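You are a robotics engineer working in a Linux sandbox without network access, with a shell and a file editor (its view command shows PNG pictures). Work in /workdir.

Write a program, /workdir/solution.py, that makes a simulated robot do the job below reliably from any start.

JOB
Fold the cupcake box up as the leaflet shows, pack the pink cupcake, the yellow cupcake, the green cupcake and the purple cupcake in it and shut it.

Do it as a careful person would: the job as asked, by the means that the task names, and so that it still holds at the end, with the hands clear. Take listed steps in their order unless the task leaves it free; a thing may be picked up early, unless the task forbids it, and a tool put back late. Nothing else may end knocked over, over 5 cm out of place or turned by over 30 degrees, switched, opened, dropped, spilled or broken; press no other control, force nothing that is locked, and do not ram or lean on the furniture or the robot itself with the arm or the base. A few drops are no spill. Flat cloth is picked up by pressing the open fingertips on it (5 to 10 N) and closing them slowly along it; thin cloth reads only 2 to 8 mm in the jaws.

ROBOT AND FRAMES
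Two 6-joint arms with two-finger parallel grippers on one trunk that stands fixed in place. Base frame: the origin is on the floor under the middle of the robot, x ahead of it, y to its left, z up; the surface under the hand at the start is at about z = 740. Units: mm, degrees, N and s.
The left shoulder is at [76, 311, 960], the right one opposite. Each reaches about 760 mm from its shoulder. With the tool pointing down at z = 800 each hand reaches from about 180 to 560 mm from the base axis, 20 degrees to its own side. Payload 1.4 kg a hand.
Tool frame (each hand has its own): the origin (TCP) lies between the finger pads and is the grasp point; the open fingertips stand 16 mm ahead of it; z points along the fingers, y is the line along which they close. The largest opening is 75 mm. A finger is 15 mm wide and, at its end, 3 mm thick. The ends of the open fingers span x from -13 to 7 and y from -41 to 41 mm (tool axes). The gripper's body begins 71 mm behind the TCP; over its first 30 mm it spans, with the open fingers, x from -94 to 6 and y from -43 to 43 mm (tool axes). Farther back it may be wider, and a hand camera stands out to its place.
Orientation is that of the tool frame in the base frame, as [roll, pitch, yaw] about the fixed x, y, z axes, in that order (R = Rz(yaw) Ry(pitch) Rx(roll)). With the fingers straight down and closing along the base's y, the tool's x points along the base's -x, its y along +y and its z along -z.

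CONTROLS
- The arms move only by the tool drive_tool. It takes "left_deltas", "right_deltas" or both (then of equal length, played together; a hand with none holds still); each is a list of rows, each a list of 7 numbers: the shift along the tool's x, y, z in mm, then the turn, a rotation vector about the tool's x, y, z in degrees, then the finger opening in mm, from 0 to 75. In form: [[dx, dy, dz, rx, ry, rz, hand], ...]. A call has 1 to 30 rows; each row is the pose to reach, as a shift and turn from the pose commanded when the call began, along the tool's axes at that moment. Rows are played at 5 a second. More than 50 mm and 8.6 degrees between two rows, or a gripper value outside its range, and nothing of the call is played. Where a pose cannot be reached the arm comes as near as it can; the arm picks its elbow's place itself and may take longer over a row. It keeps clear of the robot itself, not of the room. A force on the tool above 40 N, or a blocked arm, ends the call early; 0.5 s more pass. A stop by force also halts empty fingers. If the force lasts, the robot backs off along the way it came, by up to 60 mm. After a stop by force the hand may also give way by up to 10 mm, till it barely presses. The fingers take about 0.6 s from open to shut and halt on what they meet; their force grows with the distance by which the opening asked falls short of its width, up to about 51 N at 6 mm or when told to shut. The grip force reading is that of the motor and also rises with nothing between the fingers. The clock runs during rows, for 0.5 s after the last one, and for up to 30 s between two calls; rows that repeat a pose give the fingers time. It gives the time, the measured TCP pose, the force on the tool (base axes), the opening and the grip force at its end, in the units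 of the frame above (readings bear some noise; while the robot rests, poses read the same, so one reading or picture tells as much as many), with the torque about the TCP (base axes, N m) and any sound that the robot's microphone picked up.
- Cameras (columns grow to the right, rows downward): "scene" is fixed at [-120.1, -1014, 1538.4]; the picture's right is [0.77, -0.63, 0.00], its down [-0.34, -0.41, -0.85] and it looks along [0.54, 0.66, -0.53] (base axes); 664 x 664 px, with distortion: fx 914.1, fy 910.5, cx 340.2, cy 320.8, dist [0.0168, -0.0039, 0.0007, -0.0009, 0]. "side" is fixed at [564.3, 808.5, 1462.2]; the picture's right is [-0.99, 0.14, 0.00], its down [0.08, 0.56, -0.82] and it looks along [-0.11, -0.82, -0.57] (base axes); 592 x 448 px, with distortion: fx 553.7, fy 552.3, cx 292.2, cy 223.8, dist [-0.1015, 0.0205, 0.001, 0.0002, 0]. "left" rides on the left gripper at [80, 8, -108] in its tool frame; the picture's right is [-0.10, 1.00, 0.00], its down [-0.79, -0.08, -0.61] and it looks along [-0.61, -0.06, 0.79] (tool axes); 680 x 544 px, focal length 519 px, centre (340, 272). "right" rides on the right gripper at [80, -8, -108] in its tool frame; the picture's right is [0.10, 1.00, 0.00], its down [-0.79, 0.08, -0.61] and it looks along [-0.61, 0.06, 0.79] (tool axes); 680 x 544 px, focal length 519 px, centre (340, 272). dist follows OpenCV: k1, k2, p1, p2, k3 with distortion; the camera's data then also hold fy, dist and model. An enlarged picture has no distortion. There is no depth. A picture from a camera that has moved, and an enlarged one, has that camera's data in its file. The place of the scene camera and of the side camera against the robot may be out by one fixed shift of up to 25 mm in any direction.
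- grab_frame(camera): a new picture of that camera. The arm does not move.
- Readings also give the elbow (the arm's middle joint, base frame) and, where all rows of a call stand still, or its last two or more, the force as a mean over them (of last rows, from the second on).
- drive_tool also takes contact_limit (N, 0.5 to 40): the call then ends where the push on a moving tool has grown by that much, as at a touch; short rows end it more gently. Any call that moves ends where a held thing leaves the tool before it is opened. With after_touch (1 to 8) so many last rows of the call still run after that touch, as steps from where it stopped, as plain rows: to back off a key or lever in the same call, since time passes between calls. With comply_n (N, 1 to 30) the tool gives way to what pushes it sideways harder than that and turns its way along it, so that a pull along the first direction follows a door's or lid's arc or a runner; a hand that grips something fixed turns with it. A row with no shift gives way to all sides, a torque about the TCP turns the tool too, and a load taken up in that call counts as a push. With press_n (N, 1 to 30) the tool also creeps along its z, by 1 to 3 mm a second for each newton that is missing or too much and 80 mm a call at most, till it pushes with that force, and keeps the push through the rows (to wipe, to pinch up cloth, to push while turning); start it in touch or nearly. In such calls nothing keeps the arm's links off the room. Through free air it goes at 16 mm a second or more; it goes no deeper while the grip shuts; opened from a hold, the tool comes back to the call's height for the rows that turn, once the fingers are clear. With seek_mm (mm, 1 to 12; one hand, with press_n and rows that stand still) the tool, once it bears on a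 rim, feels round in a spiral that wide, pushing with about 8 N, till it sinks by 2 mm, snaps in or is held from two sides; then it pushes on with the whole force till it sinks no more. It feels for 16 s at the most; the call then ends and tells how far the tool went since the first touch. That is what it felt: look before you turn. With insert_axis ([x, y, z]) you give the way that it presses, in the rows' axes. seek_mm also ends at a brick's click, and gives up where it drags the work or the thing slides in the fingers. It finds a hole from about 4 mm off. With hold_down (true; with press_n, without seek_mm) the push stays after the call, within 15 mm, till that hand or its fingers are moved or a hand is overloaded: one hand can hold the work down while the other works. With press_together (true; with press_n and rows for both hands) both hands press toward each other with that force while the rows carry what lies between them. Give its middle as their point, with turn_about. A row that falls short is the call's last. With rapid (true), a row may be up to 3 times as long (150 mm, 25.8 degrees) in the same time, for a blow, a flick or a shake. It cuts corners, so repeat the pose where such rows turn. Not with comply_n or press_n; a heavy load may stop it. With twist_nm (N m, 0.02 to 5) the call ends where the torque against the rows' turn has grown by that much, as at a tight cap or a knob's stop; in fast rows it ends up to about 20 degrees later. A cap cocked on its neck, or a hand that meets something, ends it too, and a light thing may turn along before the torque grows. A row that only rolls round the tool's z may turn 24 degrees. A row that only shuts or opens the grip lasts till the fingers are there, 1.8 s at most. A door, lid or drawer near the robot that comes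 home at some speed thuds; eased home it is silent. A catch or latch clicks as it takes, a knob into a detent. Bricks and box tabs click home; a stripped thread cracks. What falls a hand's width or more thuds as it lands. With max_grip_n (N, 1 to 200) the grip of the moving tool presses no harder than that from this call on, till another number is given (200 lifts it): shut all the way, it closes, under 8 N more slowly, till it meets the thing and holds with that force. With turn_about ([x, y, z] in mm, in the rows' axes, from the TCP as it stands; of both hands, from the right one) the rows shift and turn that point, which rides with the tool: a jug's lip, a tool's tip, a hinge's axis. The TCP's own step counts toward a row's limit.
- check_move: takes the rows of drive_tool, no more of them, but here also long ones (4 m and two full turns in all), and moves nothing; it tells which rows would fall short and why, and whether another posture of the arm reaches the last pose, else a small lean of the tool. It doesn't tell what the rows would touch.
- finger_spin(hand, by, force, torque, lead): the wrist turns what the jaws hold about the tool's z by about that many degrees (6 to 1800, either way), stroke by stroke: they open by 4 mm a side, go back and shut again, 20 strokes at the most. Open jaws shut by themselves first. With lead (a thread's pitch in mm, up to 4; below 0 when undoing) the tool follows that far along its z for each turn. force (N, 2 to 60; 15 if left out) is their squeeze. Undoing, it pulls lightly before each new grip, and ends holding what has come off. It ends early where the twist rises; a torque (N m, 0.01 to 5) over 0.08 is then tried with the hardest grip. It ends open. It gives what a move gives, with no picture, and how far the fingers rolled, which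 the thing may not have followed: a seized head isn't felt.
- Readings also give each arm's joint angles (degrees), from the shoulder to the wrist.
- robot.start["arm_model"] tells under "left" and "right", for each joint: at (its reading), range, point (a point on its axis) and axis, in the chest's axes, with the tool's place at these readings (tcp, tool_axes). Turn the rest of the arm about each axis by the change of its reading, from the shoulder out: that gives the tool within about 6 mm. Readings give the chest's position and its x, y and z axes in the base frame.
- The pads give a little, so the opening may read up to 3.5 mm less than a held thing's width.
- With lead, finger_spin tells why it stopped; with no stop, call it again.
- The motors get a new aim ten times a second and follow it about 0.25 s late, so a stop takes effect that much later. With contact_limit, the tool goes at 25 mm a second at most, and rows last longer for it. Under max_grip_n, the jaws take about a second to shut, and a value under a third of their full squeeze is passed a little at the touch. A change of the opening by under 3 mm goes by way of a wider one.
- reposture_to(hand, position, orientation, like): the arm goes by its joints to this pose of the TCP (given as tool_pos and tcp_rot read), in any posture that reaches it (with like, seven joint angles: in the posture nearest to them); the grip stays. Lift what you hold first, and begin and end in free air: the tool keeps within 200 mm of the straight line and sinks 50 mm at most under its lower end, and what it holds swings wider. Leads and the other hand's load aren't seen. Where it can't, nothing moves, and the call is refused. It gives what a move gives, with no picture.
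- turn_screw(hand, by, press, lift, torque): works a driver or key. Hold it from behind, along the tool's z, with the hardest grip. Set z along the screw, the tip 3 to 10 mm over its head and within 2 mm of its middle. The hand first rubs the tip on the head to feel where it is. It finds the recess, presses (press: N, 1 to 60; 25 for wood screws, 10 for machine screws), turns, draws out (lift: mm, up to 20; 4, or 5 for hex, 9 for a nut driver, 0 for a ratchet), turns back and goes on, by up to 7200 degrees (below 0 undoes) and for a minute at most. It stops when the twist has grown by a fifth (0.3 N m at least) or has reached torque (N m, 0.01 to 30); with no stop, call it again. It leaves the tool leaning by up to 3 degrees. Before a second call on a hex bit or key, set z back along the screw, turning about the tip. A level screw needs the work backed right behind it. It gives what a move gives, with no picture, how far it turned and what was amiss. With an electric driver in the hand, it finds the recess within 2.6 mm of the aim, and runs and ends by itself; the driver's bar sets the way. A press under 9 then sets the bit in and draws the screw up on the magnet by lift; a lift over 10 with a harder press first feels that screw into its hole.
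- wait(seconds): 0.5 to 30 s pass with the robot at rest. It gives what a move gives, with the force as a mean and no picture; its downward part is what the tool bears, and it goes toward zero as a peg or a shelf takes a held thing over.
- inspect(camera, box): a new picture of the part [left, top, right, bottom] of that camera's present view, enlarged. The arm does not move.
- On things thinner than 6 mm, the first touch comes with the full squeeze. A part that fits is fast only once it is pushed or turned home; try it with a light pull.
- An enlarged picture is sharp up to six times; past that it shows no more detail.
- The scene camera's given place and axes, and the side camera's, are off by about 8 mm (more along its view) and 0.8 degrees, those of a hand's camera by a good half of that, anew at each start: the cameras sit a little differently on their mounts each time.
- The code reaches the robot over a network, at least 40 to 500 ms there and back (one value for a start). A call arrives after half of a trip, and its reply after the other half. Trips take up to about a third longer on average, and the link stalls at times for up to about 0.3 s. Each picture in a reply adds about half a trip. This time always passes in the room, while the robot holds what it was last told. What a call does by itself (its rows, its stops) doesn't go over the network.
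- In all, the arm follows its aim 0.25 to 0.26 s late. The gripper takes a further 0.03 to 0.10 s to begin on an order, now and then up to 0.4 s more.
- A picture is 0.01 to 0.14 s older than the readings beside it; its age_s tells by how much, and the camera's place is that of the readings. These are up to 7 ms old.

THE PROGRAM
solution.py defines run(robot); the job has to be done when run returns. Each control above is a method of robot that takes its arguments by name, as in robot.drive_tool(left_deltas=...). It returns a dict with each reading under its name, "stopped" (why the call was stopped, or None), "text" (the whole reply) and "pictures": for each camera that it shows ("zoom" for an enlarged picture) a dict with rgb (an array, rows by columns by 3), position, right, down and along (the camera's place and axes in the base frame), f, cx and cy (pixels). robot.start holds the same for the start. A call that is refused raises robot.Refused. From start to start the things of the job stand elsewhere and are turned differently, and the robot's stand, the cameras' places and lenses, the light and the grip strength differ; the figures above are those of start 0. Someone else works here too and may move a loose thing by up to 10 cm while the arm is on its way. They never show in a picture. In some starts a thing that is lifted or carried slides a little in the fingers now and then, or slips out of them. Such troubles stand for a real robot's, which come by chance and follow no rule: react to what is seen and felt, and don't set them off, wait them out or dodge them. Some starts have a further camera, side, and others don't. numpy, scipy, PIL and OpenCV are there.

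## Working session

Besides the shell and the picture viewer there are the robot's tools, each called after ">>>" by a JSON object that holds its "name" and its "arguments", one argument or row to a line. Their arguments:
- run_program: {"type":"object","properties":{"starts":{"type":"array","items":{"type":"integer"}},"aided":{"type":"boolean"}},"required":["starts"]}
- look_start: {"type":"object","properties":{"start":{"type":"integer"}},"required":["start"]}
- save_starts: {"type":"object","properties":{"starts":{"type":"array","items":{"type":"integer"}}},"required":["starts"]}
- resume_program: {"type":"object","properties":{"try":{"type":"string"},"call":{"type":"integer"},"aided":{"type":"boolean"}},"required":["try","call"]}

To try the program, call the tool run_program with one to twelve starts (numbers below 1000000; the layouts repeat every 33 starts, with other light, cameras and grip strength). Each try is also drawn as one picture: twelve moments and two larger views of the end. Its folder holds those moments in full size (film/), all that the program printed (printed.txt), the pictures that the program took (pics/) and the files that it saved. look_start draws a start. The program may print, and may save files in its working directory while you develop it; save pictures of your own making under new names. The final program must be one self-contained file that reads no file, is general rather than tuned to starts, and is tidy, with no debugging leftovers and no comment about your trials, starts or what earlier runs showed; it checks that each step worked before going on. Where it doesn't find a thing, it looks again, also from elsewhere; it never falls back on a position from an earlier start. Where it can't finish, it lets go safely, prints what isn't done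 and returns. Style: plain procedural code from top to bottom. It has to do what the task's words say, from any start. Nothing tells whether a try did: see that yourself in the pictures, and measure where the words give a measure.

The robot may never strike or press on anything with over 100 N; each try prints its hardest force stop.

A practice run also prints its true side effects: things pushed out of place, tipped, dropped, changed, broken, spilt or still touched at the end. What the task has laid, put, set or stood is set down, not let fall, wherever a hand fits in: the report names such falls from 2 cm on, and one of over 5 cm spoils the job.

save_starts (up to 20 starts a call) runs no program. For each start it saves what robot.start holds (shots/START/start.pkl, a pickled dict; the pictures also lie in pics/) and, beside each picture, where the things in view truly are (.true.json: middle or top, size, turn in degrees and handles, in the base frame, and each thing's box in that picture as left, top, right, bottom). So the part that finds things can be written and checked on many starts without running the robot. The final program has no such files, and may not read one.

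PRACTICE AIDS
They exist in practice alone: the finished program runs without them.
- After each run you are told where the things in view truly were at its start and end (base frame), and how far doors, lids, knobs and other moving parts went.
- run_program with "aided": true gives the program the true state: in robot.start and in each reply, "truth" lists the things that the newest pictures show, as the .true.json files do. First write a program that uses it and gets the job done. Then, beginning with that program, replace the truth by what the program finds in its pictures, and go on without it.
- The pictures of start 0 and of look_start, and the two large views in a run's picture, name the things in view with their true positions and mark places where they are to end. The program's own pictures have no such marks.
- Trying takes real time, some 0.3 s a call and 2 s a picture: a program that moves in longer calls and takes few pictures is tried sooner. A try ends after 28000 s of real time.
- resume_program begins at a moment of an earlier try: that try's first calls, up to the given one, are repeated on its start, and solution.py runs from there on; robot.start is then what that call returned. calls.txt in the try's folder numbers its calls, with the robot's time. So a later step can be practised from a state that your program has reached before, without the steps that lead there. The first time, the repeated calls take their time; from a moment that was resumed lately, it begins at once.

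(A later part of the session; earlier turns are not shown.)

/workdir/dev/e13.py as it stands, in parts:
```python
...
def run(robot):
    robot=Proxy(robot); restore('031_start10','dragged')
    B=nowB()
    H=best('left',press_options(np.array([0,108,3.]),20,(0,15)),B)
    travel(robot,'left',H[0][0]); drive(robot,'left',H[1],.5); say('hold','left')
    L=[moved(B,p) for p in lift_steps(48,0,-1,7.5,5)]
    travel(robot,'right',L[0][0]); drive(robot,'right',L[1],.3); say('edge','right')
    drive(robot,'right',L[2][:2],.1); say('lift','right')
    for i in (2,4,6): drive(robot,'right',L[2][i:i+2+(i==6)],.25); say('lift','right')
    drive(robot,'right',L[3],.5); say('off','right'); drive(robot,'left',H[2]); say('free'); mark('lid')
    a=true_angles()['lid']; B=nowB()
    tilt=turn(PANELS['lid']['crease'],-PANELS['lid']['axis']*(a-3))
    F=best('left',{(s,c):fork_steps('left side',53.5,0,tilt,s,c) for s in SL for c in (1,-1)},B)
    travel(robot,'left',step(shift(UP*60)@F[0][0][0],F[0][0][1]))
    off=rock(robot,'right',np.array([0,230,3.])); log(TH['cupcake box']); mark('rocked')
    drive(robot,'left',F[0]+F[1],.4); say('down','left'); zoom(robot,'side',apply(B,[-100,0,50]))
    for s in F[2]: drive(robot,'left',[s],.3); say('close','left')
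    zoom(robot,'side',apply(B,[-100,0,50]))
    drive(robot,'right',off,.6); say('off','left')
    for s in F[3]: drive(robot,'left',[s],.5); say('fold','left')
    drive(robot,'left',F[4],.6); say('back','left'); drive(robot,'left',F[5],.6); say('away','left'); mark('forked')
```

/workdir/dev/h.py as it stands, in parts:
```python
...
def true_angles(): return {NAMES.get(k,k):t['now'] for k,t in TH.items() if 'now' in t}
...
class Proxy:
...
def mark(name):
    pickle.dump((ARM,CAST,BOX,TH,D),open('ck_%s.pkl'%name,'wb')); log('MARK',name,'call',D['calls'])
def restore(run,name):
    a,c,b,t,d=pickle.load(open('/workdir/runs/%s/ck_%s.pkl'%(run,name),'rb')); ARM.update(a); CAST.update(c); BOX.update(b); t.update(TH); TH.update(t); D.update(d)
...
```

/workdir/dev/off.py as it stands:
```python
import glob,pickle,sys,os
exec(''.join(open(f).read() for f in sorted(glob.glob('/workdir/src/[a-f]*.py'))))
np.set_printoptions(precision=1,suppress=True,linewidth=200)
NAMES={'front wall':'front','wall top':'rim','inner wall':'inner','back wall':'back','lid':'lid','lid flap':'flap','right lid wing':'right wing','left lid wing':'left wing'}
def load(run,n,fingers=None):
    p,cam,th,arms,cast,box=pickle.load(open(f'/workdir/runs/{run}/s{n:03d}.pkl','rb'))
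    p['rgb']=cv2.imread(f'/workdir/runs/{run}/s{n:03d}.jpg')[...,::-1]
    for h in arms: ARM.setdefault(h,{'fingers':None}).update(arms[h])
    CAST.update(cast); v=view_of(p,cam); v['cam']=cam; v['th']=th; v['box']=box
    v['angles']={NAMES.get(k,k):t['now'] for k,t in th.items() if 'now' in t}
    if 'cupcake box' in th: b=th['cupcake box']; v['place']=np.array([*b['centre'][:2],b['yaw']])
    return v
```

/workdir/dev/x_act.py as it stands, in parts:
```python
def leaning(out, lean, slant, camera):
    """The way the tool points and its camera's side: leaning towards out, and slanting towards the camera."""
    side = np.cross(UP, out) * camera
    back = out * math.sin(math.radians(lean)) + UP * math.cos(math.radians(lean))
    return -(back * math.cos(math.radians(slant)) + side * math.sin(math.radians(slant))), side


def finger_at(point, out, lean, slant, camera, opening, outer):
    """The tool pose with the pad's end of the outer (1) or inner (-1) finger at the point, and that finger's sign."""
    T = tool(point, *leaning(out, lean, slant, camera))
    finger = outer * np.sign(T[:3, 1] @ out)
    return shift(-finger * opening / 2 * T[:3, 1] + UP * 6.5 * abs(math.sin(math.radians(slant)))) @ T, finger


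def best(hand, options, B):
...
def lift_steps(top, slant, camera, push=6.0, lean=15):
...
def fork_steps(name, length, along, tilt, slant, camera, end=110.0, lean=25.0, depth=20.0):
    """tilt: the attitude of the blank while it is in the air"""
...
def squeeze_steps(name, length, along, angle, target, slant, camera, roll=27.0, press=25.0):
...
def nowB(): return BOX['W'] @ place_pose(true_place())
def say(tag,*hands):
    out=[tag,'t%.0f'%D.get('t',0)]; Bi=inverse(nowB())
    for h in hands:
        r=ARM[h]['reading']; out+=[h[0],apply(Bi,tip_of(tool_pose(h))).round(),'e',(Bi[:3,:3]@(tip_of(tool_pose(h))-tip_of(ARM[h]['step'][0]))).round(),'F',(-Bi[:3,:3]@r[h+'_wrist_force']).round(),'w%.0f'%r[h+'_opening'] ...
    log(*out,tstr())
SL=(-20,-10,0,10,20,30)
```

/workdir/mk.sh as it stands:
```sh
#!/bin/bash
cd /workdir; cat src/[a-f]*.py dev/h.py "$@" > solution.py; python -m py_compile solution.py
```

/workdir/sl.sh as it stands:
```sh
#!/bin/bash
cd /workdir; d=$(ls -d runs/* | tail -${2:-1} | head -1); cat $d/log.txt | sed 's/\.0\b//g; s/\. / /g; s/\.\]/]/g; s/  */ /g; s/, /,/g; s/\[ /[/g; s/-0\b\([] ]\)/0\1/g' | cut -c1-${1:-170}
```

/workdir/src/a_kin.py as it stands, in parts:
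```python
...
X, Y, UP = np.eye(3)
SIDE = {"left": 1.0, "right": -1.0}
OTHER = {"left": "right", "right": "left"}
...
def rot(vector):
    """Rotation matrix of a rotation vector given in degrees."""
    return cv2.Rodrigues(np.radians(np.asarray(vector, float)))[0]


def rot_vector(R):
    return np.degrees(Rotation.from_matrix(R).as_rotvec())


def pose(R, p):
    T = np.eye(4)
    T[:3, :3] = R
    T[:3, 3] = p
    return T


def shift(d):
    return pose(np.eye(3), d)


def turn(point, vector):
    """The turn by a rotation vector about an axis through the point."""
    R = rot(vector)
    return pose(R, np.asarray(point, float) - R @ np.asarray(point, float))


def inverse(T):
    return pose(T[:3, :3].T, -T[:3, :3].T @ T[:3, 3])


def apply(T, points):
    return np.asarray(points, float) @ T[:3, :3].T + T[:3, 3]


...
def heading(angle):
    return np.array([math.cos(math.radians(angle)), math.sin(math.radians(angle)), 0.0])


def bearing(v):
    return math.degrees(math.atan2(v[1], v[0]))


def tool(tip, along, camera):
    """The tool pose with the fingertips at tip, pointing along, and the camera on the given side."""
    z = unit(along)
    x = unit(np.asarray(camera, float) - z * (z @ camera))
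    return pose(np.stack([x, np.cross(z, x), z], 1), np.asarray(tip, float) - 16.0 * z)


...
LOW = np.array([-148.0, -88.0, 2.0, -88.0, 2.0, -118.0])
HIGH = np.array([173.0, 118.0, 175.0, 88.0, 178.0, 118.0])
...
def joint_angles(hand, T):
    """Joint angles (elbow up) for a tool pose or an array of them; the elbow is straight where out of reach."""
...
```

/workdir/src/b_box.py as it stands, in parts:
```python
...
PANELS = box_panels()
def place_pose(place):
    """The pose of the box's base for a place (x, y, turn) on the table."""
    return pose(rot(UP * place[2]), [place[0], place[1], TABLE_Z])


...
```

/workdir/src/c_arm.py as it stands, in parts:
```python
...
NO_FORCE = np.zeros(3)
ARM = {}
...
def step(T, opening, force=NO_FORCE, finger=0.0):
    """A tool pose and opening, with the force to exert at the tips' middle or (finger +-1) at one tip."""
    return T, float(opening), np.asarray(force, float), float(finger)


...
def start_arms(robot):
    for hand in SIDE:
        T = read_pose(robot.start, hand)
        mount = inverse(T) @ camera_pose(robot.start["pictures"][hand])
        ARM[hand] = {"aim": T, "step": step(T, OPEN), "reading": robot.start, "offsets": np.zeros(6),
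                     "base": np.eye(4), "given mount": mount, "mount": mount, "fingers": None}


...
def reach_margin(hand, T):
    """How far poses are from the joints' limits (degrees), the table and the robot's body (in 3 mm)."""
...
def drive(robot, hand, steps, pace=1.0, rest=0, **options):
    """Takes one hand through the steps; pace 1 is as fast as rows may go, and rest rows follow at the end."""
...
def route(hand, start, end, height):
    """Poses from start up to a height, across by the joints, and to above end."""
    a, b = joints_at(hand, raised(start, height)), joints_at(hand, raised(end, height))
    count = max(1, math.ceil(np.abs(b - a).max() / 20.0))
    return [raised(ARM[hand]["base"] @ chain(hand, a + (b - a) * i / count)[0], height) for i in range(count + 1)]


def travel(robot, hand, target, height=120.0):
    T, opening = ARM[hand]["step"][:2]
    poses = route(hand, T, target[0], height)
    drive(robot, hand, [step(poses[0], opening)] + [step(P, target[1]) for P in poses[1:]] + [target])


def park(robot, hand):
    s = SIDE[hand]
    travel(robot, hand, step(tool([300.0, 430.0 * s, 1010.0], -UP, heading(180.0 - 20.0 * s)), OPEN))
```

```bash
cd /workdir; cat > dev/feas2.py <<'E'
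exec(open('/workdir/dev/off.py').read())
exec(open('/workdir/dev/x_act.py').read())
def log(*a): pass
for h in SIDE: ARM[h]={'base':np.eye(4),'offsets':np.zeros(6)}
def poses(o): return np.array([s[0] for part in o for s in part])
def fmap(options,yaw,xs,ys,hands=('left','right'),centre=(0,0)):
    out={}
    Bs=np.array([[place_pose([x,y,yaw])@shift([-centre[0],-centre[1],0]) for y in ys] for x in xs])
    for h in hands:
        out[h]=np.max([reach_margin(h,Bs[:,:,None]@poses(o)[None,None]).min(-1) for o in options],0)
    return out
def show(sets,yaws,xs=range(300,561,40),ys=range(300,-301,-50),centre=(0,0)):
    for yaw in yaws:
        M=[fmap(o,yaw,xs,ys,centre=centre) for o in sets]
        print('yaw',yaw)
        for i in range(len(xs))[::-1]:
            print(xs[i],'  '.join(''.join('B' if m['left'][i,j]>4 and m['right'][i,j]>4 else 'L' if m['left'][i,j]>4 else 'R' if m['right'][i,j]>4 else '.' for j in range(len(ys))) for m in M))
if __name__=='__main__':
    tilt=turn(PANELS['lid']['crease'],-PANELS['lid']['axis']*12)
    sets=[[fork_steps(n,53.5,al,tilt,s,c,end=end,lean=20) for s in SL for c in (1,-1) for al in (0,)] for end in (90,110) for n in ('right side','left side')]
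    sets+=[[squeeze_steps(n,53.5,0,55,160,s,c) for s in (-10,0,10,20) for c in (1,-1)] for n in ('right side','left side')]
    print('fork90 R L | fork110 R L | squeeze R L')
    show(sets,[180,210,240,270,150,120,90])
E
python dev/feas2.py
```

```text
fork90 R L | fork110 R L | squeeze R L
yaw 180
540 LLLLBBBBBRRRR  .............  LLLLL...RRRRR  .............  .............  .............
500 LLLBBBBBBBRRR  .............  LLLLLLBRRRRRR  .............  .LLLL...RRRR.  ..L.......R..
460 LLLBBBBBBBRRR  .............  LLLLBBBBBRRRR  .............  LLLLLL.RRRRRR  LLLLLL.RRRRRR
420 LLBBBBBBBBBRR  .............  LLLBBBBBBBRRR  .............  LLLLLLBRRRRRR  LLLLLLBRRRRRR
380 LLBBBBBBBBBRR  .......R.....  LLLBBBBBBBRRR  .......R.....  LLLLLBBBRRRRR  LLLLLBBBRRRRR
340 .............  LLLLL.RRRRR.R  .............  LLLLL.RRRRR.R  LLLLBBBBBRRRR  LLLLBBBBBRRRR
300 .............  LLLLBBRRRRRRR  .............  LLLLBBRRRRRRR  LLLBBBBBBBRRR  LLLLBBBBBRRRR
yaw 210
540 LLLLLBBRRRRRR  .............  LLLLLLL..RRRR  .............  LLLL.......RR  L...........R
500 LLLLBBBBRRRRR  .............  LLLLLLLLRRRRR  .............  LLLLLL....RRR  LLLLLL....RRR
460 LLLBBBBBRRRRR  .............  LLLLLLLBRRRRR  .............  LLLLLLLL.RRRR  LLLLLLL..RRRR
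420 LLBBBBBBBRRRR  .............  LLLLLBBBBRRRR  .............  LLLLLLLBBRRRR  LLLLLLLBRRRRR
380 LLBBBBBBBRRRR  LLLLLL......R  LLLLBBBBBRRRR  LLLLLL......R  LLLLLLBBBBRRR  LLLLLLBBBRRRR
340 LBBBBBRRRRRRR  LLLLLLLL...RR  LLLBBBRRRRRRR  LLLLLLLL...RR  LLLLLBBBBBRRR  LLLLLBBBBBRRR
300 .............  LLLLLLLLL.RRR  .............  LLLLLLLLL.RRR  LLLLBBBBBRRRR  LLLLBBBBBBBRR
yaw 240
540 LLLLBRRRRRRRR  .............  LLLLL..RRRRRR  .............  LLLLLL....RRR  LLLLLL.....RR
500 LLLLBRRRRRRRR  .............  LLLLL.RRRRRRR  .............  LLLLLLL.RRRRR  LLLLLLL..RRRR
460 LLLBBBRRRRRRR  .LLLLLLL.....  LLLLLBRRRRRRR  .LLLLLLL.....  LLLLLLLBRRRRR  LLLLLLLBRRRRR
420 LLLBBBRRRRRRR  LLLLLLLLL..RR  LLLLLBRRRRRRR  LLLLLLLLL..RR  LLLLLLBBRRRRR  LLLLLLLBBRRRR
380 LLBBBBBRRRRRR  LLLLLLLLLLBRR  LLLLLBBRRRRRR  LLLLLLLLLLRRR  LLLLLLBBBRRRR  LLLLLLBBBRRRR
340 LLBBBRRRRRRRR  LLLLLLLLLBBRR  LLLLLRRRRRRRR  LLLLLLLLLBBRR  LLLLLBBBBRRRR  LLLLLLBBBRRRR
300 LLBRRRRRRRRRR  LLLLLLLLBBBBR  LLL.RRRRRRRRR  LLLLLLLLBBBRR  LLLLLBBBRRRRR  LLLLLBBBBBRRR
yaw 270
540 L...RRRRRRRRR  LLLLLLLLL...R  L.....RRRRRRR  LLLLLLL.....R  LLLL....RRRRR  LLLLL....RRRR
500 LL.RRRRRRRRRR  LLLLLLLLLL.RR  LL...RRRRRRRR  LLLLLLLL...RR  LLLLLL.RRRRRR  LLLLLL.RRRRRR
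460 LLLRRRRRRRRRR  LLLLLLLLLLRRR  LLL.RRRRRRRRR  LLLLLLLLL.RRR  LLLLLLRRRRRRR  LLLLLLLRRRRRR
420 LLBBRRRRRRRRR  LLLLLLLLLBBRR  LLLLRRRRRRRRR  LLLLLLLLLRRRR  LLLLLBBRRRRRR  LLLLLLBBRRRRR
380 LLBBBRRRRRRRR  LLLLLLLLBBBRR  LLLLBRRRRRRRR  LLLLLLLLBRRRR  LLLLLBBBRRRRR  LLLLLBBBRRRRR
340 LBBBBRRRRRRRR  LLLLLLLLBBBBR  LLLBBRRRRRRRR  LLLLLLLLBBRRR  LLLLBBBBRRRRR  LLLLLBBBBRRRR
300 LBBBBRRRRRRRR  LLLLLLLLBBBBR  LLLBBRRRRRRRR  LLLLLLLLBBRRR  LLLLBBBBBRRRR  LLLLBBBBBRRRR
yaw 150
540 LLLLBBBBRRRRR  .............  LLLL.RRRRRRRR  .............  LL.......RRRR  L...........R
500 LLLLBBBBBRRRR  .............  LLLLBRRRRRRRR  .............  LLL....RRRRRR  LLL....RRRRRR
460 LLLBBBBBBBRRR  .......RRRRR.  LLLBBBRRRRRRR  .......RRRRR.  LLLL.RRRRRRRR  LLLL..RRRRRRR
420 LLLBBBBBBBBRR  L....RRRRRRRR  LLLBBBBBRRRRR  L....RRRRRRRR  LLLLBBRRRRRRR  LLLLLBRRRRRRR
380 LLLLLBBBBBBRR  L..RRRRRRRRRR  LLLLLBBBBRRRR  L..RRRRRRRRRR  LLLBBBBRRRRRR  LLLLBBBRRRRRR
340 .............  LLRRRRRRRRRRR  .............  LLRRRRRRRRRRR  LLLBBBBBRRRRR  LLLBBBBBRRRRR
300 .............  LBBBRRRRRRRRR  .............  LBBBRRRRRRRRR  LLLLBBBBBRRRR  LLBBBBBBBRRRR
yaw 120
540 LLLLLLBBBRRRR  .....RRRRRRR.  LLLLLLRRRRRRR  .....RRRRRRR.  LLL....RRRRRR  LL.....RRRRRR
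500 LLLLLLBBBRRRR  LL..RRRRRRRRR  LLLLLLBRRRRRR  LL..RRRRRRRRR  LLLLL.RRRRRRR  LLLL..RRRRRRR
460 LLLLLBBBBBRRR  LLLRRRRRRRRRR  LLLLLBBBRRRRR  LLL.RRRRRRRRR  LLLLLBRRRRRRR  LLLLLBRRRRRRR
420 LLLLLBBBBBRRR  LLBBRRRRRRRRR  LLLLLBBBRRRRR  LLLBRRRRRRRRR  LLLLLBBRRRRRR  LLLLBBRRRRRRR
380 LLLLLLBBBBBRR  LLBBRRRRRRRRR  LLLLLLBBRRRRR  LLLBRRRRRRRRR  LLLLBBBRRRRRR  LLLLBBBRRRRRR
340 LLLLLLLLLBBRR  LBBBRRRRRRRRR  LLLLLLLL.RRRR  LLBBRRRRRRRRR  LLLLBBBBRRRRR  LLLLBBBRRRRRR
300 .............  LBBBRRRRRRRRR  .............  LLBBRRRRRRRRR  LLLLLBBBRRRRR  LLLBBBBBRRRRR
yaw 90
540 LLLLLLLLLRRRR  LLLLRRRRRRRRR  LLLLLLL..RRRR  LLLL..RRRRRRR  LLLLL....RRRR  LLLL....RRRRR
500 LLLLLLLLBBRRR  LLLBBRRRRRRRR  LLLLLLLLRRRRR  LLLLLRRRRRRRR  LLLLLL.RRRRRR  LLLLLL.RRRRRR
460 LLLLLLLLBBRRR  LLLBBRRRRRRRR  LLLLLLLLBRRRR  LLLLBRRRRRRRR  LLLLLLLRRRRRR  LLLLLLRRRRRRR
420 LLLLLLLBBBBRR  LLBBBBRRRRRRR  LLLLLLLBBRRRR  LLLLBBRRRRRRR  LLLLLLBBRRRRR  LLLLLBBRRRRRR
380 LLLLLLLBBBBRR  LLBBBBRRRRRRR  LLLLLLLBBRRRR  LLLLBBRRRRRRR  LLLLLBBBRRRRR  LLLLLBBBRRRRR
340 LLLLLLBBBBBBR  LBBBBBBRRRRRR  LLLLLLBBBBRRR  LLLBBBBRRRRRR  LLLLLBBBBRRRR  LLLLBBBBRRRRR
300 LLLLLLLLBBBRR  LLBBBRRRRRRRR  LLLLLLLLBRRRR  LLLLBRRRRRRRR  LLLLBBBBBRRRR  LLLLBBBBBRRRR
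```

View /workdir/pics/top.png

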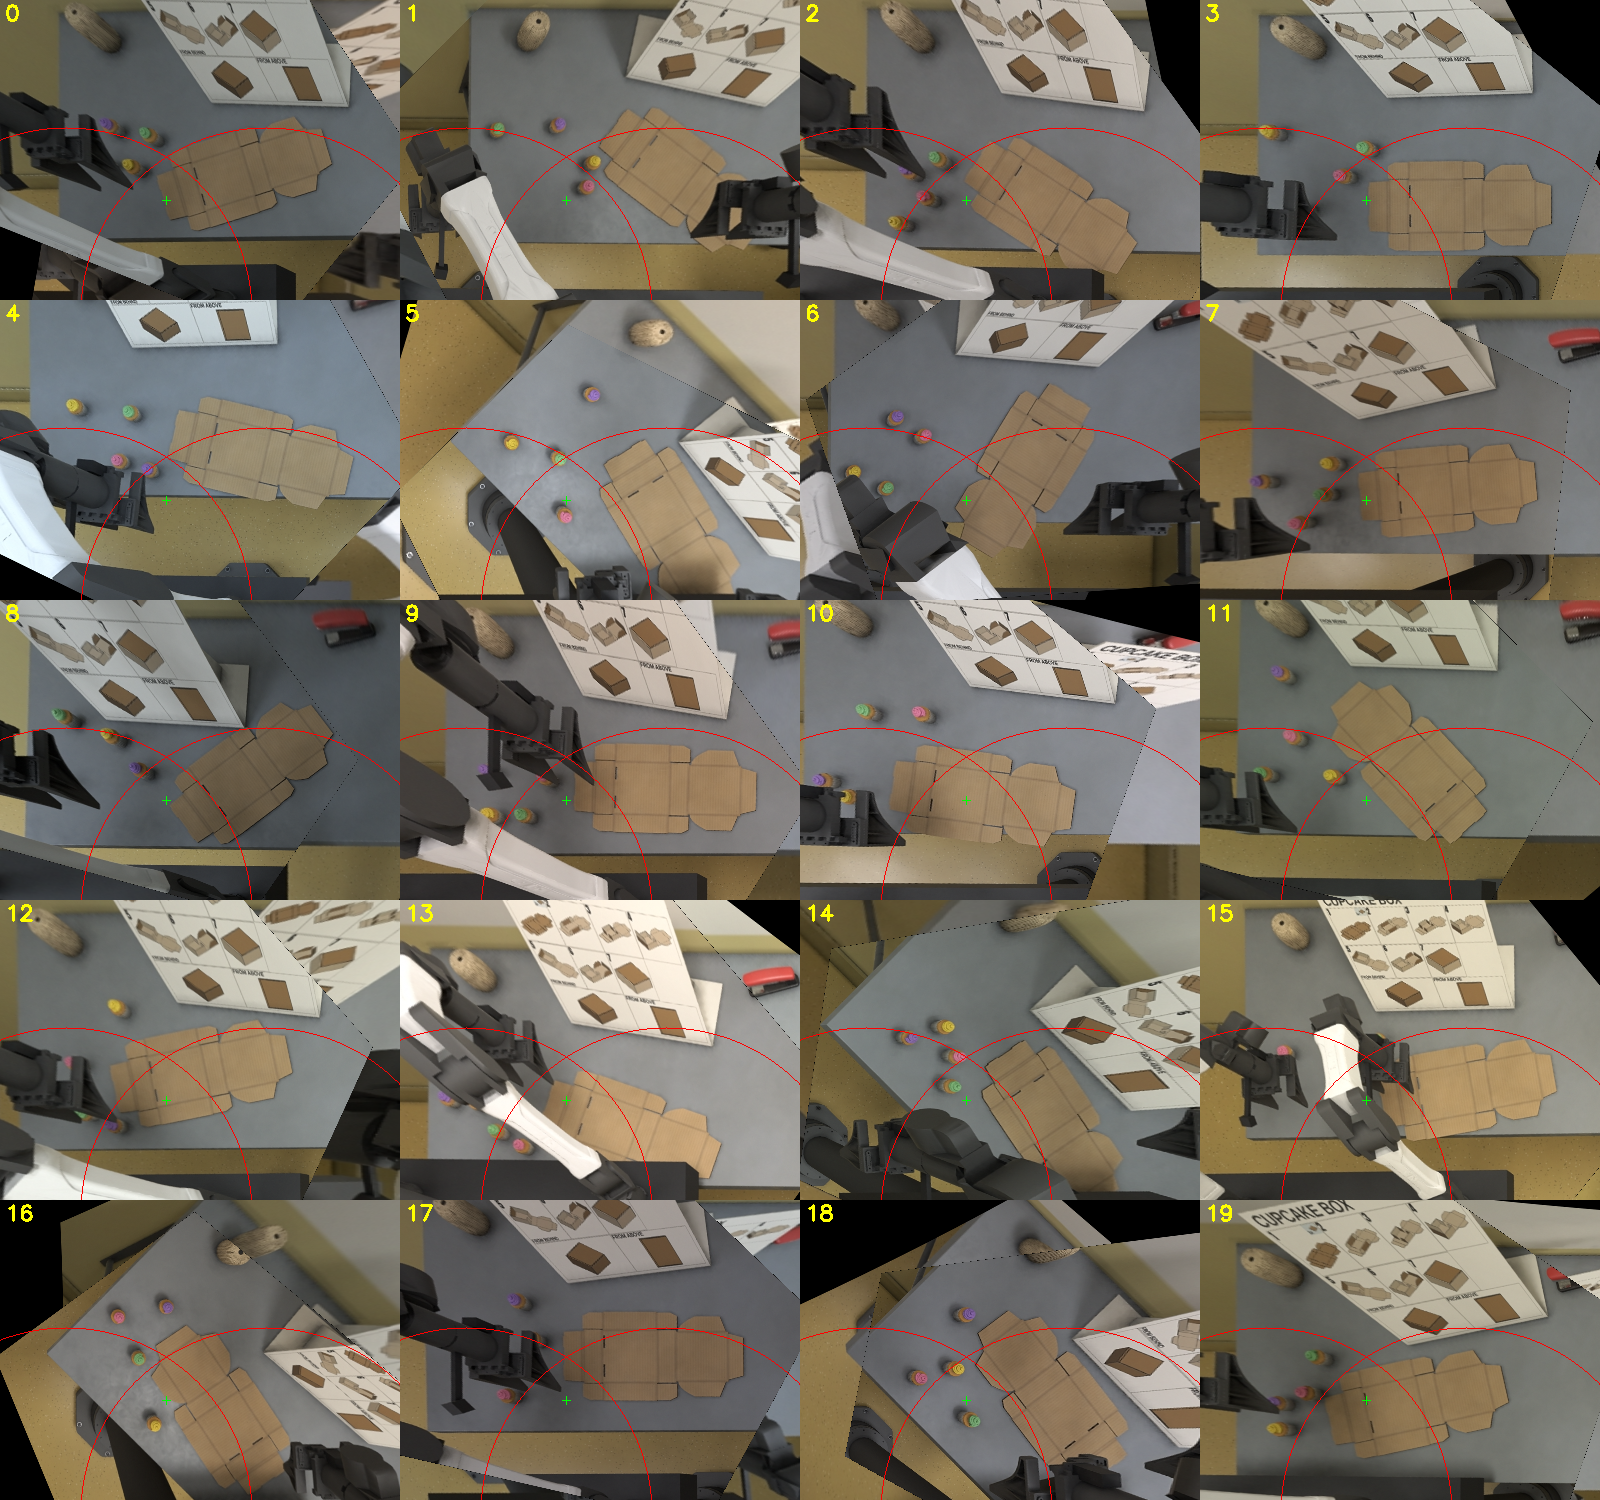

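```bash
cd /workdir
python - <<'E'
s=open('/workdir/dev/e13.py').read()
i=s.index('def run')
open('/workdir/dev/x_act.py','a').write(s[:i])
s=s[i:].replace('lift_steps(48','lift_steps(68').replace("'left side'","'right side'").replace("tilt,s,c)","tilt,s,c,lean=20)").replace("'side',apply(B,[-100","'scene',apply(B,[100")
s+='''    for k in range(3):
        B=nowB(); a=true_angles()['right side']
        if a>86: break
        S=best('left',{(s,c):squeeze_steps('right side',53.5,0,a,165,s,c) for s in (-10,0,10,20) for c in (1,-1)},B); log(squeeze_steps.info)
        travel(robot,'left',S[0][0],80); drive(robot,'left',S[1],.5); say('thumb','left')
        for i in (0,3,6): drive(robot,'left',S[2][i:i+3],.3); say('sq','left')
        drive(robot,'left',S[3],.5); say('undo','left')
    mark('side1')
'''
open('/workdir/dev/e13.py','w').write(s)
E
./mk.sh dev/x_cal.py dev/x_act.py dev/e13.py
```

```text
(no output)
```

>>> {"name": "resume_program", "arguments": {
  "try": "031_start10",
  "call": 33,
  "aided": true
}}

```text
start 10: the program ran to its end; ended at 181 s after 48 calls; force stops 0; side effects: none; picture: runs/035_start10/film.png
truly, at the start (base frame, mm): cupcake box middle [413.0, -6.0, 741.0], turned 173.0 degrees; pink cupcake middle [633.0, 80.0, 761.0], turned -125.0 degrees; cupcake box inside top [413.0, -8.0, 743.0], turned 173.0 degrees; yellow cupcake middle [400.0, 282.0, 761.0], turned 117.0 degrees; green cupcake middle [640.0, 235.0, 761.0], turned -166.0 degrees; purple cupcake middle [444.0, 352.0, 761.0], turned 5.0 degrees; cupcake box right back ear middle [297.0, -99.0, 741.0], turned to 0.0 degrees (shut 90.0, open 0.0); cupcake box right side middle [311.0, 7.0, 741.0], turned to -0.0 degrees (shut 90.0,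 open 0.0); cupcake box back wall middle [399.0, -113.0, 741.0], turned to -0.0 degrees (shut 90.0, open 0.0); cupcake box right lid wing middle [293.0, -207.0, 741.0], turned to 0.0 degrees (shut 90.0, open 0.0); cupcake box right front ear middle [325.0, 114.0, 741.0], turned to -0.0 degrees (shut 90.0, open 0.0); cupcake box lid middle [385.0, -215.0, 741.0], turned to -0.0 degrees (shut 90.0, open 0.0); cupcake box front wall middle [427.0, 101.0, 741.0], turned to -0.0 degrees (shut 90.0, open 0.0); cupcake box inner wall middle [435.0, 160.0, 741.0], turned to -0.0 degrees (shut 90.0, open 0.0); cupcake box wall top middle [431.0, 131.0, 741.0], turned to -0.0 degrees (shut 90.0, open 0.0); cupcake box left back ear middle [501.0, -126.0, 741.0], turned to 0.0 degrees (shut 90.0, open 0.0)
truly, at the end (base frame, mm): cupcake box middle [392.0, -28.0, 742.0], turned -179.0 degrees; pink cupcake middle [633.0, 80.0, 761.0], turned -125.0 degrees; cupcake box inside top [392.0, -29.0, 743.0], turned -179.0 degrees; yellow cupcake middle [400.0, 282.0, 761.0], turned 117.0 degrees; green cupcake middle [640.0, 235.0, 761.0], turned -166.0 degrees; purple cupcake middle [444.0, 352.0, 761.0], turned 5.0 degrees; cupcake box lid middle [394.0, -238.0, 755.0], turned to 10.4 degrees (shut 90.0, open 0.0); cupcake box right side middle [289.0, -29.0, 742.0], turned to 0.3 degrees (shut 90.0, open 0.0); cupcake box lid flap middle [395.0, -334.0, 774.0], turned to 1.0 degrees (shut 90.0, open 0.0); cupcake box left lid wing middle [487.0, -240.0, 756.0], turned to 0.1 degrees (shut 90.0, open 0.0); cupcake box right lid wing middle [302.0, -242.0, 756.0], turned to 0.1 degrees (shut 90.0, open 0.0); cupcake box right front ear middle [288.0, 79.0, 742.0], turned to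 0.4 degrees (shut 90.0, open 0.0); cupcake box back wall middle [393.0, -136.0, 741.0], turned to -0.0 degrees (shut 90.0, open 0.0); cupcake box right back ear middle [290.0, -136.0, 742.0], turned to 0.2 degrees (shut 90.0, open 0.0); cupcake box front wall middle [391.0, 81.0, 742.0], turned to 0.1 degrees (shut 90.0, open 0.0); cupcake box left back ear middle [496.0, -134.0, 742.0], turned to 0.2 degrees (shut 90.0, open 0.0)
truly, parts that move: cupcake box right back ear turns from 90 (shut) to 0 (open) degrees: 0 at the start, 0 to 0.2 on the way, 0.2 at the end; cupcake box right side turns from 90 (shut) to 0 (open) degrees: -0 at the start, -0 to 0.3 on the way, 0.3 at the end; cupcake box back wall turns from 90 (shut) to 0 (open) degrees: -0 at the start, -3 to 0.1 on the way, -0 at the end; cupcake box right lid wing turns from 90 (shut) to 0 (open) degrees: 0 at the start, 0 to 0.1 on the way, 0.1 at the end; cupcake box right front ear turns from 90 (shut) to 0 (open) degrees: -0 at the start, -0 to 0.4 on the way, 0.4 at the end; cupcake box lid turns from 90 (shut) to 0 (open) degrees: -0 at the start, -0 to 65.1 on the way, 10.4 at the end; cupcake box front wall turns from 90 (shut) to 0 (open) degrees: -0 at the start, -0 to 0.4 on the way, 0.1 at the end; cupcake box inner wall turns from 90 (shut) to 0 (open) degrees: -0 at the start, -0 to -0 on the way, 0 at the end
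```

```bash
cd /workdir; ./sl.sh 250
```

```text
 option left (300,15,-1) margin 17
hold t92 l [9 105 -3] e [9 -3 -7] F [0 -2 -18] w0 
edge t98 r [-1 336 1] e [-1 -2 1] F [-2 -10 -6] w0 box(401,-29,741,-179 t0) 
lift t101 r [-1 335 26] e [-1 0 -4] F [1 -8 1] w0 P=1 L=7 
lift t103 r [0 320 81] e [0 2 -6] F [0 -6 -2] w0 P=5 L=22 
lift t105 r [-1 288 131] e [-1 4 -6] F [-1 -6 -5] w0 L=40 
lift t107 r [0 219 183] e [0 7 -5] F [1 -5 -6] w0 L=65 
off t108 r [0 225 215] e [0 3 -1] F [0 -1 1] w0 P=1 L=20 
free t110 box(401,-29,742,-179 t0) 
MARK lid call 43
 option left (10,-1) margin 9
 option right (60,0,-1) margin 25
rock t118 r [-5 229 3] e [-1 0 0] F [0 0 -8] w0 box(401,-30,755,-180 t5) L=8 B=-3 
{'name': 'cupcake box','centre': [401,-30,755],'size': [153,163,3],'yaw': -180,'tilt': 5,'foot_top_z': [747,763]}
MARK rocked call 46
down t121 l [91 4 36] e [2 0 3] F [-1 1 0] w64 box(401,-30,750,-180 t2) L=5 
close t122 l [96 5 35] e [-2 0 0] F [0 -1 1] w50 box(401,-30,748,-180 t1) L=4 
close t123 l [101 6 36] e [-1 -1 -2] F [0 0 1] w41 box(401,-29,745,-180 t0) L=3 
close t124 l [104 6 42] e [-1 -3 -3] F [0 2 0] w29 box(401,-29,743,-180 t0) 
close t126 l [104 10 51] e [0 -2 -5] F [0 0 0] w18 L=2 
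close t127 l [100 14 60] e [2 -1 -4] F [0 0 0] w11 
close t128 l [89 18 73] e [1 1 0] F [0 1 1] w0 
off t130 l [89 19 74] e [1 1 1] F [0 0 0] w0 box(401,-29,742,-180 t0) L=8 B=-2 
fold t132 l [101 -10 19] e [13 -11 -15] F [1 -2 0] w0 
fold t133 l [93 -9 24] e [11 -10 -11] F [0 1 0] w0 
fold t134 l [83 -6 25] e [6 -7 -11] F [-1 3 0] w0 
fold t136 l [72 -4 25] e [1 -5 -11] F [-1 1 0] w0 
fold t137 l [63 0 22] e [-2 -1 -12] F [-4 3 0] w0 
back t139 l [87 0 32] e [-1 -1 -2] F [1 -2 1] w0 
away t141 l [89 -1 72] e [0 -2 -5] F [0 0 0] w30 
MARK forked call 63
 option left (20,-1) margin 18
(16,130)
thumb t146 l [107 -5 3] e [10 -5 -5] F [1 -1 -22] w75 box(401,-29,741,-180 t0) L=9 B=0 
sq t148 l [98 -4 8] e [7 -4 -4] F [-1 -2 -23] w66 box(400,-29,741,-180 t0) 
sq t150 l [82 -3 9] e [4 -3 -5] F [-3 0 -23] w44 box(399,-29,741,-180 t0) 
sq t151 l [67 -3 3] e [3 -3 -5] F [0 -3 -23] w14 box(398,-29,741,-180 t0) 
undo t155 l [98 -1 78] e [3 -1 -4] F [0 0 1] w75 box(398,-29,742,-180 t0) 
 option left (20,-1) margin 18
(16,130)
thumb t159 l [108 -5 3] e [10 -5 -5] F [-1 -2 -21] w75 box(398,-29,741,-180 t0) 
sq t161 l [100 -4 8] e [7 -4 -4] F [-1 -1 -22] w66 
sq t162 l [83 -2 9] e [4 -3 -5] F [-3 1 -24] w43 box(396,-28,741,-180 t0) 
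sq t164 l [67 -4 3] e [4 -4 -5] F [-3 0 -23] w13 box(395,-28,741,-179 t0) 
undo t168 l [97 0 78] e [2 -1 -4] F [0 1 2] w75 box(395,-28,741,-180 t0) 
 option left (20,-1) margin 18
(16,130)
thumb t172 l [109 -5 3] e [11 -5 -5] F [0 -2 -22] w75 
sq t174 l [99 -4 8] e [8 -4 -4] F [-1 -1 -22] w66 box(394,-28,741,-180 t0) L=10 
sq t176 l [83 -5 9] e [5 -3 -5] F [-1 -1 -22] w43 box(393,-28,741,-179 t0) 
sq t177 l [68 -4 3] e [4 -4 -5] F [-2 -1 -22] w13 box(392,-27,741,-179 t0) 
undo t181 l [98 -2 78] e [3 -1 -3] F [0 0 1] w75 box(392,-28,742,-179 t0) 
MARK side1 call 81
```

```bash
cd /workdir
cat >> dev/x_act.py <<'E'


def sin(a): return math.sin(math.radians(a))
def cos(a): return math.cos(math.radians(a))
def lift_steps(name, length, along, top, slant, camera, push=8.0, lean=4):
    p = PANELS[name]; out = p['out']; crease = p['crease'] + p['axis'] * along
    def at(angle, gap, height, force):
        radial = out * cos(angle) + UP * sin(angle)
        T, f = finger_at(crease + radial * (length + 3 + gap) + UP * (height - 1.2), out, lean, slant, camera, 0, 1)
        return step(T, 0, -radial * force[0] - UP * force[1])
    touch = [at(0, 12, 0, (0, 0)), at(0, 12, 0, (0, 4)), at(0, 0, 0, (push + 2, 4))]
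    return [at(0, 12, 50, (0, 0))], touch, [at(a, 0, 0, (push, 0)) for a in np.linspace(0, top, 9)], [at(top, 0, 0, (0, 0)), at(top, 25, 0, (0, 0)), at(top, 25, 20, (0, 0))]


def hold_steps(point, force, azimuth, lean, camera):
    T = tool(point, *leaning(heading(azimuth), lean, 0, camera))
    T = shift(UP * 3 * sin(lean)) @ T
    above = step(shift(UP * 60) @ T, 0)
    return [above], [step(T, 0), step(T, 0, -UP * force[0] + force[1])], [step(T, 0), above]


def lift(robot, worker, name, length, along, holder_at, top=62, push=8.0, press=24):
    B = nowB(); helper = OTHER[worker]; out = PANELS[name]['out']; away = bearing(-out)
    H = best(helper, {(a, l, c): hold_steps(np.array(holder_at), (press, out * 3), away + a, l, c) for a in (-60, -30, 0, 30, 60) for l in (5, 15, 25) for c in (1, -1)}, B)
    L = best(worker, {(s, c): lift_steps(name, length, along, top, s, c, push) for s in (0, 8) for c in (1, -1)}, B)
    travel(robot, helper, H[0][0]); drive(robot, helper, H[1], .5); say('hold', helper)
    travel(robot, worker, L[0][0]); drive(robot, worker, L[1], .3); say('edge', worker)
    for i in (0, 2, 4, 6): drive(robot, worker, L[2][i:i + 2 + (i == 6)], .08); say('lift', worker)
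    drive(robot, worker, L[3], .5); say('off', worker); drive(robot, helper, H[2]); say('free')


def squeeze(robot, hand, name, length, along, target, rest=0):
    B = nowB(); a = true_angles()[name]
    S = best(hand, {(s, c): squeeze_steps(name, length, along, a, target, s, c) for s in (-10, 0, 10, 20) for c in (1, -1)}, B); log(squeeze_steps.info)
    travel(robot, hand, S[0][0], 80); drive(robot, hand, S[1], .5); say('thumb', hand)
    for i in (0, 3, 6): drive(robot, hand, S[2][i:i + 3], .3); say('sq', hand)
    if rest: robot.wait(seconds=rest)
    drive(robot, hand, S[3], .5); say('undo', hand)
E
cat > dev/e14.py <<'E'
def run(robot):
    robot=Proxy(robot); restore('031_start10','dragged')
    lift(robot,'left','right side',53.5,0,[-70,0,3.]); mark('l1')
    park(robot,'left'); park(robot,'right')
    lift(robot,'right','left side',53.5,20,[65,20,3.]); mark('l2')
    park(robot,'right')
    for k in range(3):
        if true_angles()['right side']<86: squeeze(robot,'left','right side',53.5,0,170)
    mark('s1')
E
./mk.sh dev/x_cal.py dev/x_act.py dev/e14.py
```

```text
(no output)
```

>>> {"name": "resume_program", "arguments": {
  "try": "031_start10",
  "call": 33,
  "aided": true
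}}

```text
start 10: the program crashed; ended at 95 s after 3 calls; force stops 0; side effects: cake box is still touched; picture: runs/036_start10/film.png
truly, at the start (base frame, mm): cupcake box middle [413.0, -6.0, 741.0], turned 173.0 degrees; pink cupcake middle [633.0, 80.0, 761.0], turned -125.0 degrees; cupcake box inside top [413.0, -8.0, 743.0], turned 173.0 degrees; yellow cupcake middle [400.0, 282.0, 761.0], turned 117.0 degrees; green cupcake middle [640.0, 235.0, 761.0], turned -166.0 degrees; purple cupcake middle [444.0, 352.0, 761.0], turned 5.0 degrees; cupcake box right back ear middle [297.0, -99.0, 741.0], turned to 0.0 degrees (shut 90.0, open 0.0); cupcake box right side middle [311.0, 7.0, 741.0], turned to -0.0 degrees (shut 90.0, open 0.0); cupcake box back wall middle [399.0, -113.0, 741.0], turned to -0.0 degrees (shut 90.0, open 0.0); cupcake box right lid wing middle [293.0, -207.0, 741.0], turned to 0.0 degrees (shut 90.0, open 0.0); cupcake box right front ear middle [325.0, 114.0, 741.0], turned to -0.0 degrees (shut 90.0, open 0.0); cupcake box lid middle [385.0, -215.0, 741.0], turned to -0.0 degrees (shut 90.0, open 0.0); cupcake box front wall middle [427.0, 101.0, 741.0], turned to -0.0 degrees (shut 90.0, open 0.0); cupcake box inner wall middle [435.0, 160.0, 741.0], turned to -0.0 degrees (shut 90.0, open 0.0); cupcake box wall top middle [431.0, 131.0, 741.0], turned to -0.0 degrees (shut 90.0, open 0.0); cupcake box left back ear middle [501.0, -126.0, 741.0], turned to 0.0 degrees (shut 90.0, open 0.0)
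truly, at the end (base frame, mm): cupcake box middle [401.0, -30.0, 741.0], turned -179.0 degrees; pink cupcake middle [633.0, 80.0, 761.0], turned -125.0 degrees; cupcake box inside top [401.0, -31.0, 743.0], turned -179.0 degrees; yellow cupcake middle [400.0, 282.0, 761.0], turned 117.0 degrees; green cupcake middle [640.0, 235.0, 761.0], turned -166.0 degrees; purple cupcake middle [444.0, 352.0, 761.0], turned 5.0 degrees; cupcake box left side middle [504.0, -28.0, 742.0], turned to 0.2 degrees (shut 90.0, open 0.0); cupcake box left front ear middle [503.0, 79.0, 742.0], turned to -0.0 degrees (shut 90.0, open 0.0); cupcake box left back ear middle [505.0, -136.0, 742.0], turned to 0.1 degrees (shut 90.0, open 0.0); cupcake box front wall middle [400.0, 79.0, 742.0], turned to 0.0 degrees (shut 90.0, open 0.0); cupcake box back wall middle [402.0, -138.0, 741.0], turned to 0.1 degrees (shut 90.0, open 0.0); cupcake box wall top middle [399.0, 109.0, 742.0], turned to 0.0 degrees (shut 90.0, open 0.0); cupcake box right side middle [298.0, -31.0, 742.0], turned to 0.1 degrees (shut 90.0, open 0.0); cupcake box inner wall middle [399.0, 138.0, 742.0], turned to 0.0 degrees (shut 90.0, open 0.0); cupcake box right front ear middle [297.0, 77.0, 742.0], turned to 0.0 degrees (shut 90.0, open 0.0); cupcake box right back ear middle [299.0, -138.0, 742.0], turned to 0.1 degrees (shut 90.0, open 0.0)
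truly, parts that move: cupcake box right back ear turns from 90 (shut) to 0 (open) degrees: 0 at the start, 0 to 0.1 on the way, 0.1 at the end; cupcake box right side turns from 90 (shut) to 0 (open) degrees: -0 at the start, -0 to 0.1 on the way, 0.1 at the end; cupcake box back wall turns from 90 (shut) to 0 (open) degrees: -0 at the start, -0 to 0.1 on the way, 0.1 at the end; cupcake box right lid wing turns from 90 (shut) to 0 (open) degrees: 0 at the start, 0 to 0 on the way, 0 at the end; cupcake box right front ear turns from 90 (shut) to 0 (open) degrees: -0 at the start, -0 to -0 on the way, 0 at the end; cupcake box lid turns from 90 (shut) to 0 (open) degrees: -0 at the start, -0 to -0 on the way, -0 at the end; cupcake box front wall turns from 90 (shut) to 0 (open) degrees: -0 at the start, -0 to -0 on the way, 0 at the end; cupcake box inner wall turns from 90 (shut) to 0 (open) degrees: -0 at the start, -0 to -0 on the way, 0 at the end
Traceback (most recent call last):
  File "solution.py", line 797, in run
    lift(robot,'left','right side',53.5,0,[-70,0,3.]); mark('l1')
    ~~~~^^^^^^^^^^^^^^^^^^^^^^^^^^^^^^^^^^^^^^^^^^^^^
  File "solution.py", line 783, in lift
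    travel(robot, worker, L[0][0]); drive(robot, worker, L[1], .3); say('edge', worker)
    ~~~~~~^^^^^^^^^^^^^^^^^^^^^^^^
  File "solution.py", line 321, in travel
    drive(robot, hand, [step(poses[0], opening)] + [step(P, target[1]) for P in poses[1:]] + [target])
    ~~~~~^^^^^^^^^^^^^^^^^^^^^^^^^^^^^^^^^^^^^^^^^^^^^^^^^^^^^^^^^^^^^^^^^^^^^^^^^^^^^^^^^^^^^^^^^^^^^
  File "solution.py", line 303, in drive
    raise Trouble("the %s arm was held up: %s" % (hand, reading["stopped"] or "it fell short"))
<run_path>.Trouble: the left arm was held up: it fell short
```

```bash
cd /workdir; ./sl.sh 250
```

```text
 option right (60,5,-1) margin 6
 option left (0,-1) margin 14
hold t92 r [-61 1 -2] e [9 1 -5] F [3 1 -23] w0 
 ODD ['left hand out of reach,approached as far as the arm can: row 12 (row 12: the arm would meet the other arm; short by 32 mm and 4 degrees)','the right forearm leant on something,up to 7 N']
```

```bash
cd /workdir; cat > dev/e15.py <<'E'
def run(robot):
    robot=Proxy(robot); start_arms(robot); rng=np.random.default_rng(1); out=[]
    for h in SIDE: park(robot,h)
    def rnd(h,p):
        while 1:
            T=tool(p,*leaning(heading(rng.uniform(0,360)),rng.uniform(0,35),0,1)); T=T@pose(rot(UP*rng.uniform(-180,180)),NO_FORCE)
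            q=joint_angles(h,T)
            if min((q-LOW).min(),(HIGH-q).min(),q[2]-30)>3: return T
            p=p+rng.normal(size=3)*[3,3,0]+(np.array([350,100*SIDE[h],p[2]])-p)*.01
    def row(h,T):
        Dd=inverse(ARM[h]['aim'])@T; return [*map(float,Dd[:3,3]),*map(float,rot_vector(Dd[:3,:3])),0.]
    for i in range(900):
        if i<650:
            c=np.array([rng.uniform(330,480),rng.uniform(-200,200),rng.uniform(720,800)]); d=heading(rng.uniform(-20,200))*rng.uniform(50,120)
            T={'left':rnd('left',c+d+UP*rng.uniform(-30,30)),'right':rnd('right',c-d)}
        else:
            h=('left','right')[i%2]; T={h:rnd(h,np.array([rng.uniform(120,290),rng.uniform(-100,420)*SIDE[h],rng.uniform(740,900)]))}
        rows={}
        for h in T:
            P=route(h,ARM[h]['aim'],T[h],120); P=[P[int(k)] for k in np.linspace(0,len(P)-1,4)[1:]]+[T[h]]
            rows[h+'_deltas']=[row(h,p) for p in P]
        try: r=robot.check_move(**rows)
        except Exception as e: log(str(e)[:100]); continue
        out.append((T,r['text']))
        if i<6 or 650<=i<656: log(r['text'][:600])
    pickle.dump(out,open('cm.pkl','wb'))
E
./mk.sh dev/x_cal.py dev/x_act.py dev/e15.py
```

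```text
(no output)
```

>>> {"name": "run_program", "arguments": {
  "starts": [10],
  "aided": true
}}

```text
start 10: the program ran to its end; ended at 126 s after 902 calls; force stops 0; side effects: none; picture: runs/037_start10/film.png
truly, at the start (base frame, mm): cupcake box middle [413.0, -6.0, 741.0], turned 173.0 degrees; pink cupcake middle [633.0, 80.0, 761.0], turned -125.0 degrees; cupcake box inside top [413.0, -8.0, 743.0], turned 173.0 degrees; yellow cupcake middle [400.0, 282.0, 761.0], turned 117.0 degrees; green cupcake middle [640.0, 235.0, 761.0], turned -166.0 degrees; purple cupcake middle [444.0, 352.0, 761.0], turned 5.0 degrees; cupcake box right back ear middle [297.0, -99.0, 741.0], turned to 0.0 degrees (shut 90.0, open 0.0); cupcake box right side middle [311.0, 7.0, 741.0], turned to -0.0 degrees (shut 90.0, open 0.0); cupcake box back wall middle [399.0, -113.0, 741.0], turned to -0.0 degrees (shut 90.0, open 0.0); cupcake box right lid wing middle [293.0, -207.0, 741.0], turned to 0.0 degrees (shut 90.0, open 0.0); cupcake box right front ear middle [325.0, 114.0, 741.0], turned to -0.0 degrees (shut 90.0, open 0.0); cupcake box lid middle [385.0, -215.0, 741.0], turned to -0.0 degrees (shut 90.0, open 0.0); cupcake box front wall middle [427.0, 101.0, 741.0], turned to -0.0 degrees (shut 90.0, open 0.0); cupcake box inner wall middle [435.0, 160.0, 741.0], turned to -0.0 degrees (shut 90.0, open 0.0); cupcake box wall top middle [431.0, 131.0, 741.0], turned to -0.0 degrees (shut 90.0, open 0.0); cupcake box left back ear middle [501.0, -126.0, 741.0], turned to 0.0 degrees (shut 90.0, open 0.0)
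truly, at the end (base frame, mm): cupcake box middle [413.0, -6.0, 741.0], turned 173.0 degrees; pink cupcake middle [633.0, 80.0, 761.0], turned -125.0 degrees; cupcake box inside top [413.0, -8.0, 743.0], turned 173.0 degrees; yellow cupcake middle [400.0, 282.0, 761.0], turned 117.0 degrees; green cupcake middle [640.0, 235.0, 761.0], turned -166.0 degrees; purple cupcake middle [444.0, 352.0, 761.0], turned 5.0 degrees; cupcake box lid flap middle [373.0, -313.0, 741.0], turned to 0.0 degrees (shut 90.0, open 0.0); cupcake box right lid wing middle [293.0, -207.0, 741.0], turned to 0.0 degrees (shut 90.0, open 0.0); cupcake box lid middle [385.0, -215.0, 741.0], turned to -0.0 degrees (shut 90.0, open 0.0); cupcake box left lid wing middle [477.0, -231.0, 741.0], turned to 0.0 degrees (shut 90.0, open 0.0); cupcake box inner wall middle [435.0, 160.0, 741.0], turned to -0.0 degrees (shut 90.0, open 0.0); cupcake box right front ear middle [325.0, 114.0, 741.0], turned to -0.0 degrees (shut 90.0, open 0.0); cupcake box wall top middle [431.0, 131.0, 741.0], turned to -0.0 degrees (shut 90.0, open 0.0); cupcake box right back ear middle [297.0, -99.0, 741.0], turned to 0.0 degrees (shut 90.0, open 0.0); cupcake box back wall middle [399.0, -113.0, 741.0], turned to -0.0 degrees (shut 90.0, open 0.0); cupcake box front wall middle [427.0, 101.0, 741.0], turned to -0.0 degrees (shut 90.0, open 0.0)
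truly, parts that move: cupcake box right back ear turns from 90 (shut) to 0 (open) degrees: 0 at the start, 0 to 0 on the way, 0 at the end; cupcake box right side turns from 90 (shut) to 0 (open) degrees: -0 at the start, -0 to -0 on the way, -0 at the end; cupcake box back wall turns from 90 (shut) to 0 (open) degrees: -0 at the start, -0 to -0 on the way, -0 at the end; cupcake box right lid wing turns from 90 (shut) to 0 (open) degrees: 0 at the start, 0 to 0 on the way, 0 at the end; cupcake box right front ear turns from 90 (shut) to 0 (open) degrees: -0 at the start, -0 to -0 on the way, -0 at the end; cupcake box lid turns from 90 (shut) to 0 (open) degrees: -0 at the start, -0 to -0 on the way, -0 at the end; cupcake box front wall turns from 90 (shut) to 0 (open) degrees: -0 at the start, -0 to -0 on the way, -0 at the end; cupcake box inner wall turns from 90 (shut) to 0 (open) degrees: -0 at the start, -0 to -0 on the way, -0 at the end
```

```bash
cd /workdir; ./sl.sh 330 | head -30
```

```text
every row is in reach
every row is in reach
left hand would fall short: row 3 (row 3: the arm would meet the other arm; short by 72 mm and 9 degrees; another posture of the arm reaches the last pose)
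right hand would fall short: row 3 (row 3: the arm would meet the other arm; short by 34 mm and 1 degrees; another posture of the arm reaches the last pose)
every row is in reach
left hand would fall short: row 3 (row 3: the arm would meet the other arm; short by 27 mm and 2 degrees; another posture of the arm reaches the last pose)
right hand would fall short: row 3 (row 3: the arm would meet the other arm; short by 11 mm and 0 degrees; another posture of the arm reaches the last pose)
left hand would fall short: row 3 (row 3: the arm would meet the other arm; short by 111 mm and 20 degrees; another posture of the arm reaches the last pose)
right hand would fall short: row 3 (row 3: the arm would meet the other arm; short by 124 mm and 24 degrees; another posture of the arm reaches the last pose)
left hand would fall short: row 4 (row 4: the arm would meet the robot's body; short by 74 mm and 0 degrees; no clear posture reaches the last pose from here)
every row is in reach
left hand would fall short: row 3,4 (row 3: the arm would meet the robot's body; short by 67 mm and 7 degrees; no clear posture reaches the last pose from here)
right hand would fall short: row 3,4 (row 3: the arm would meet the robot's body; short by 12 mm and 1 degrees; no clear posture reaches the last pose from here)
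every row is in reach
every row is in reach
```

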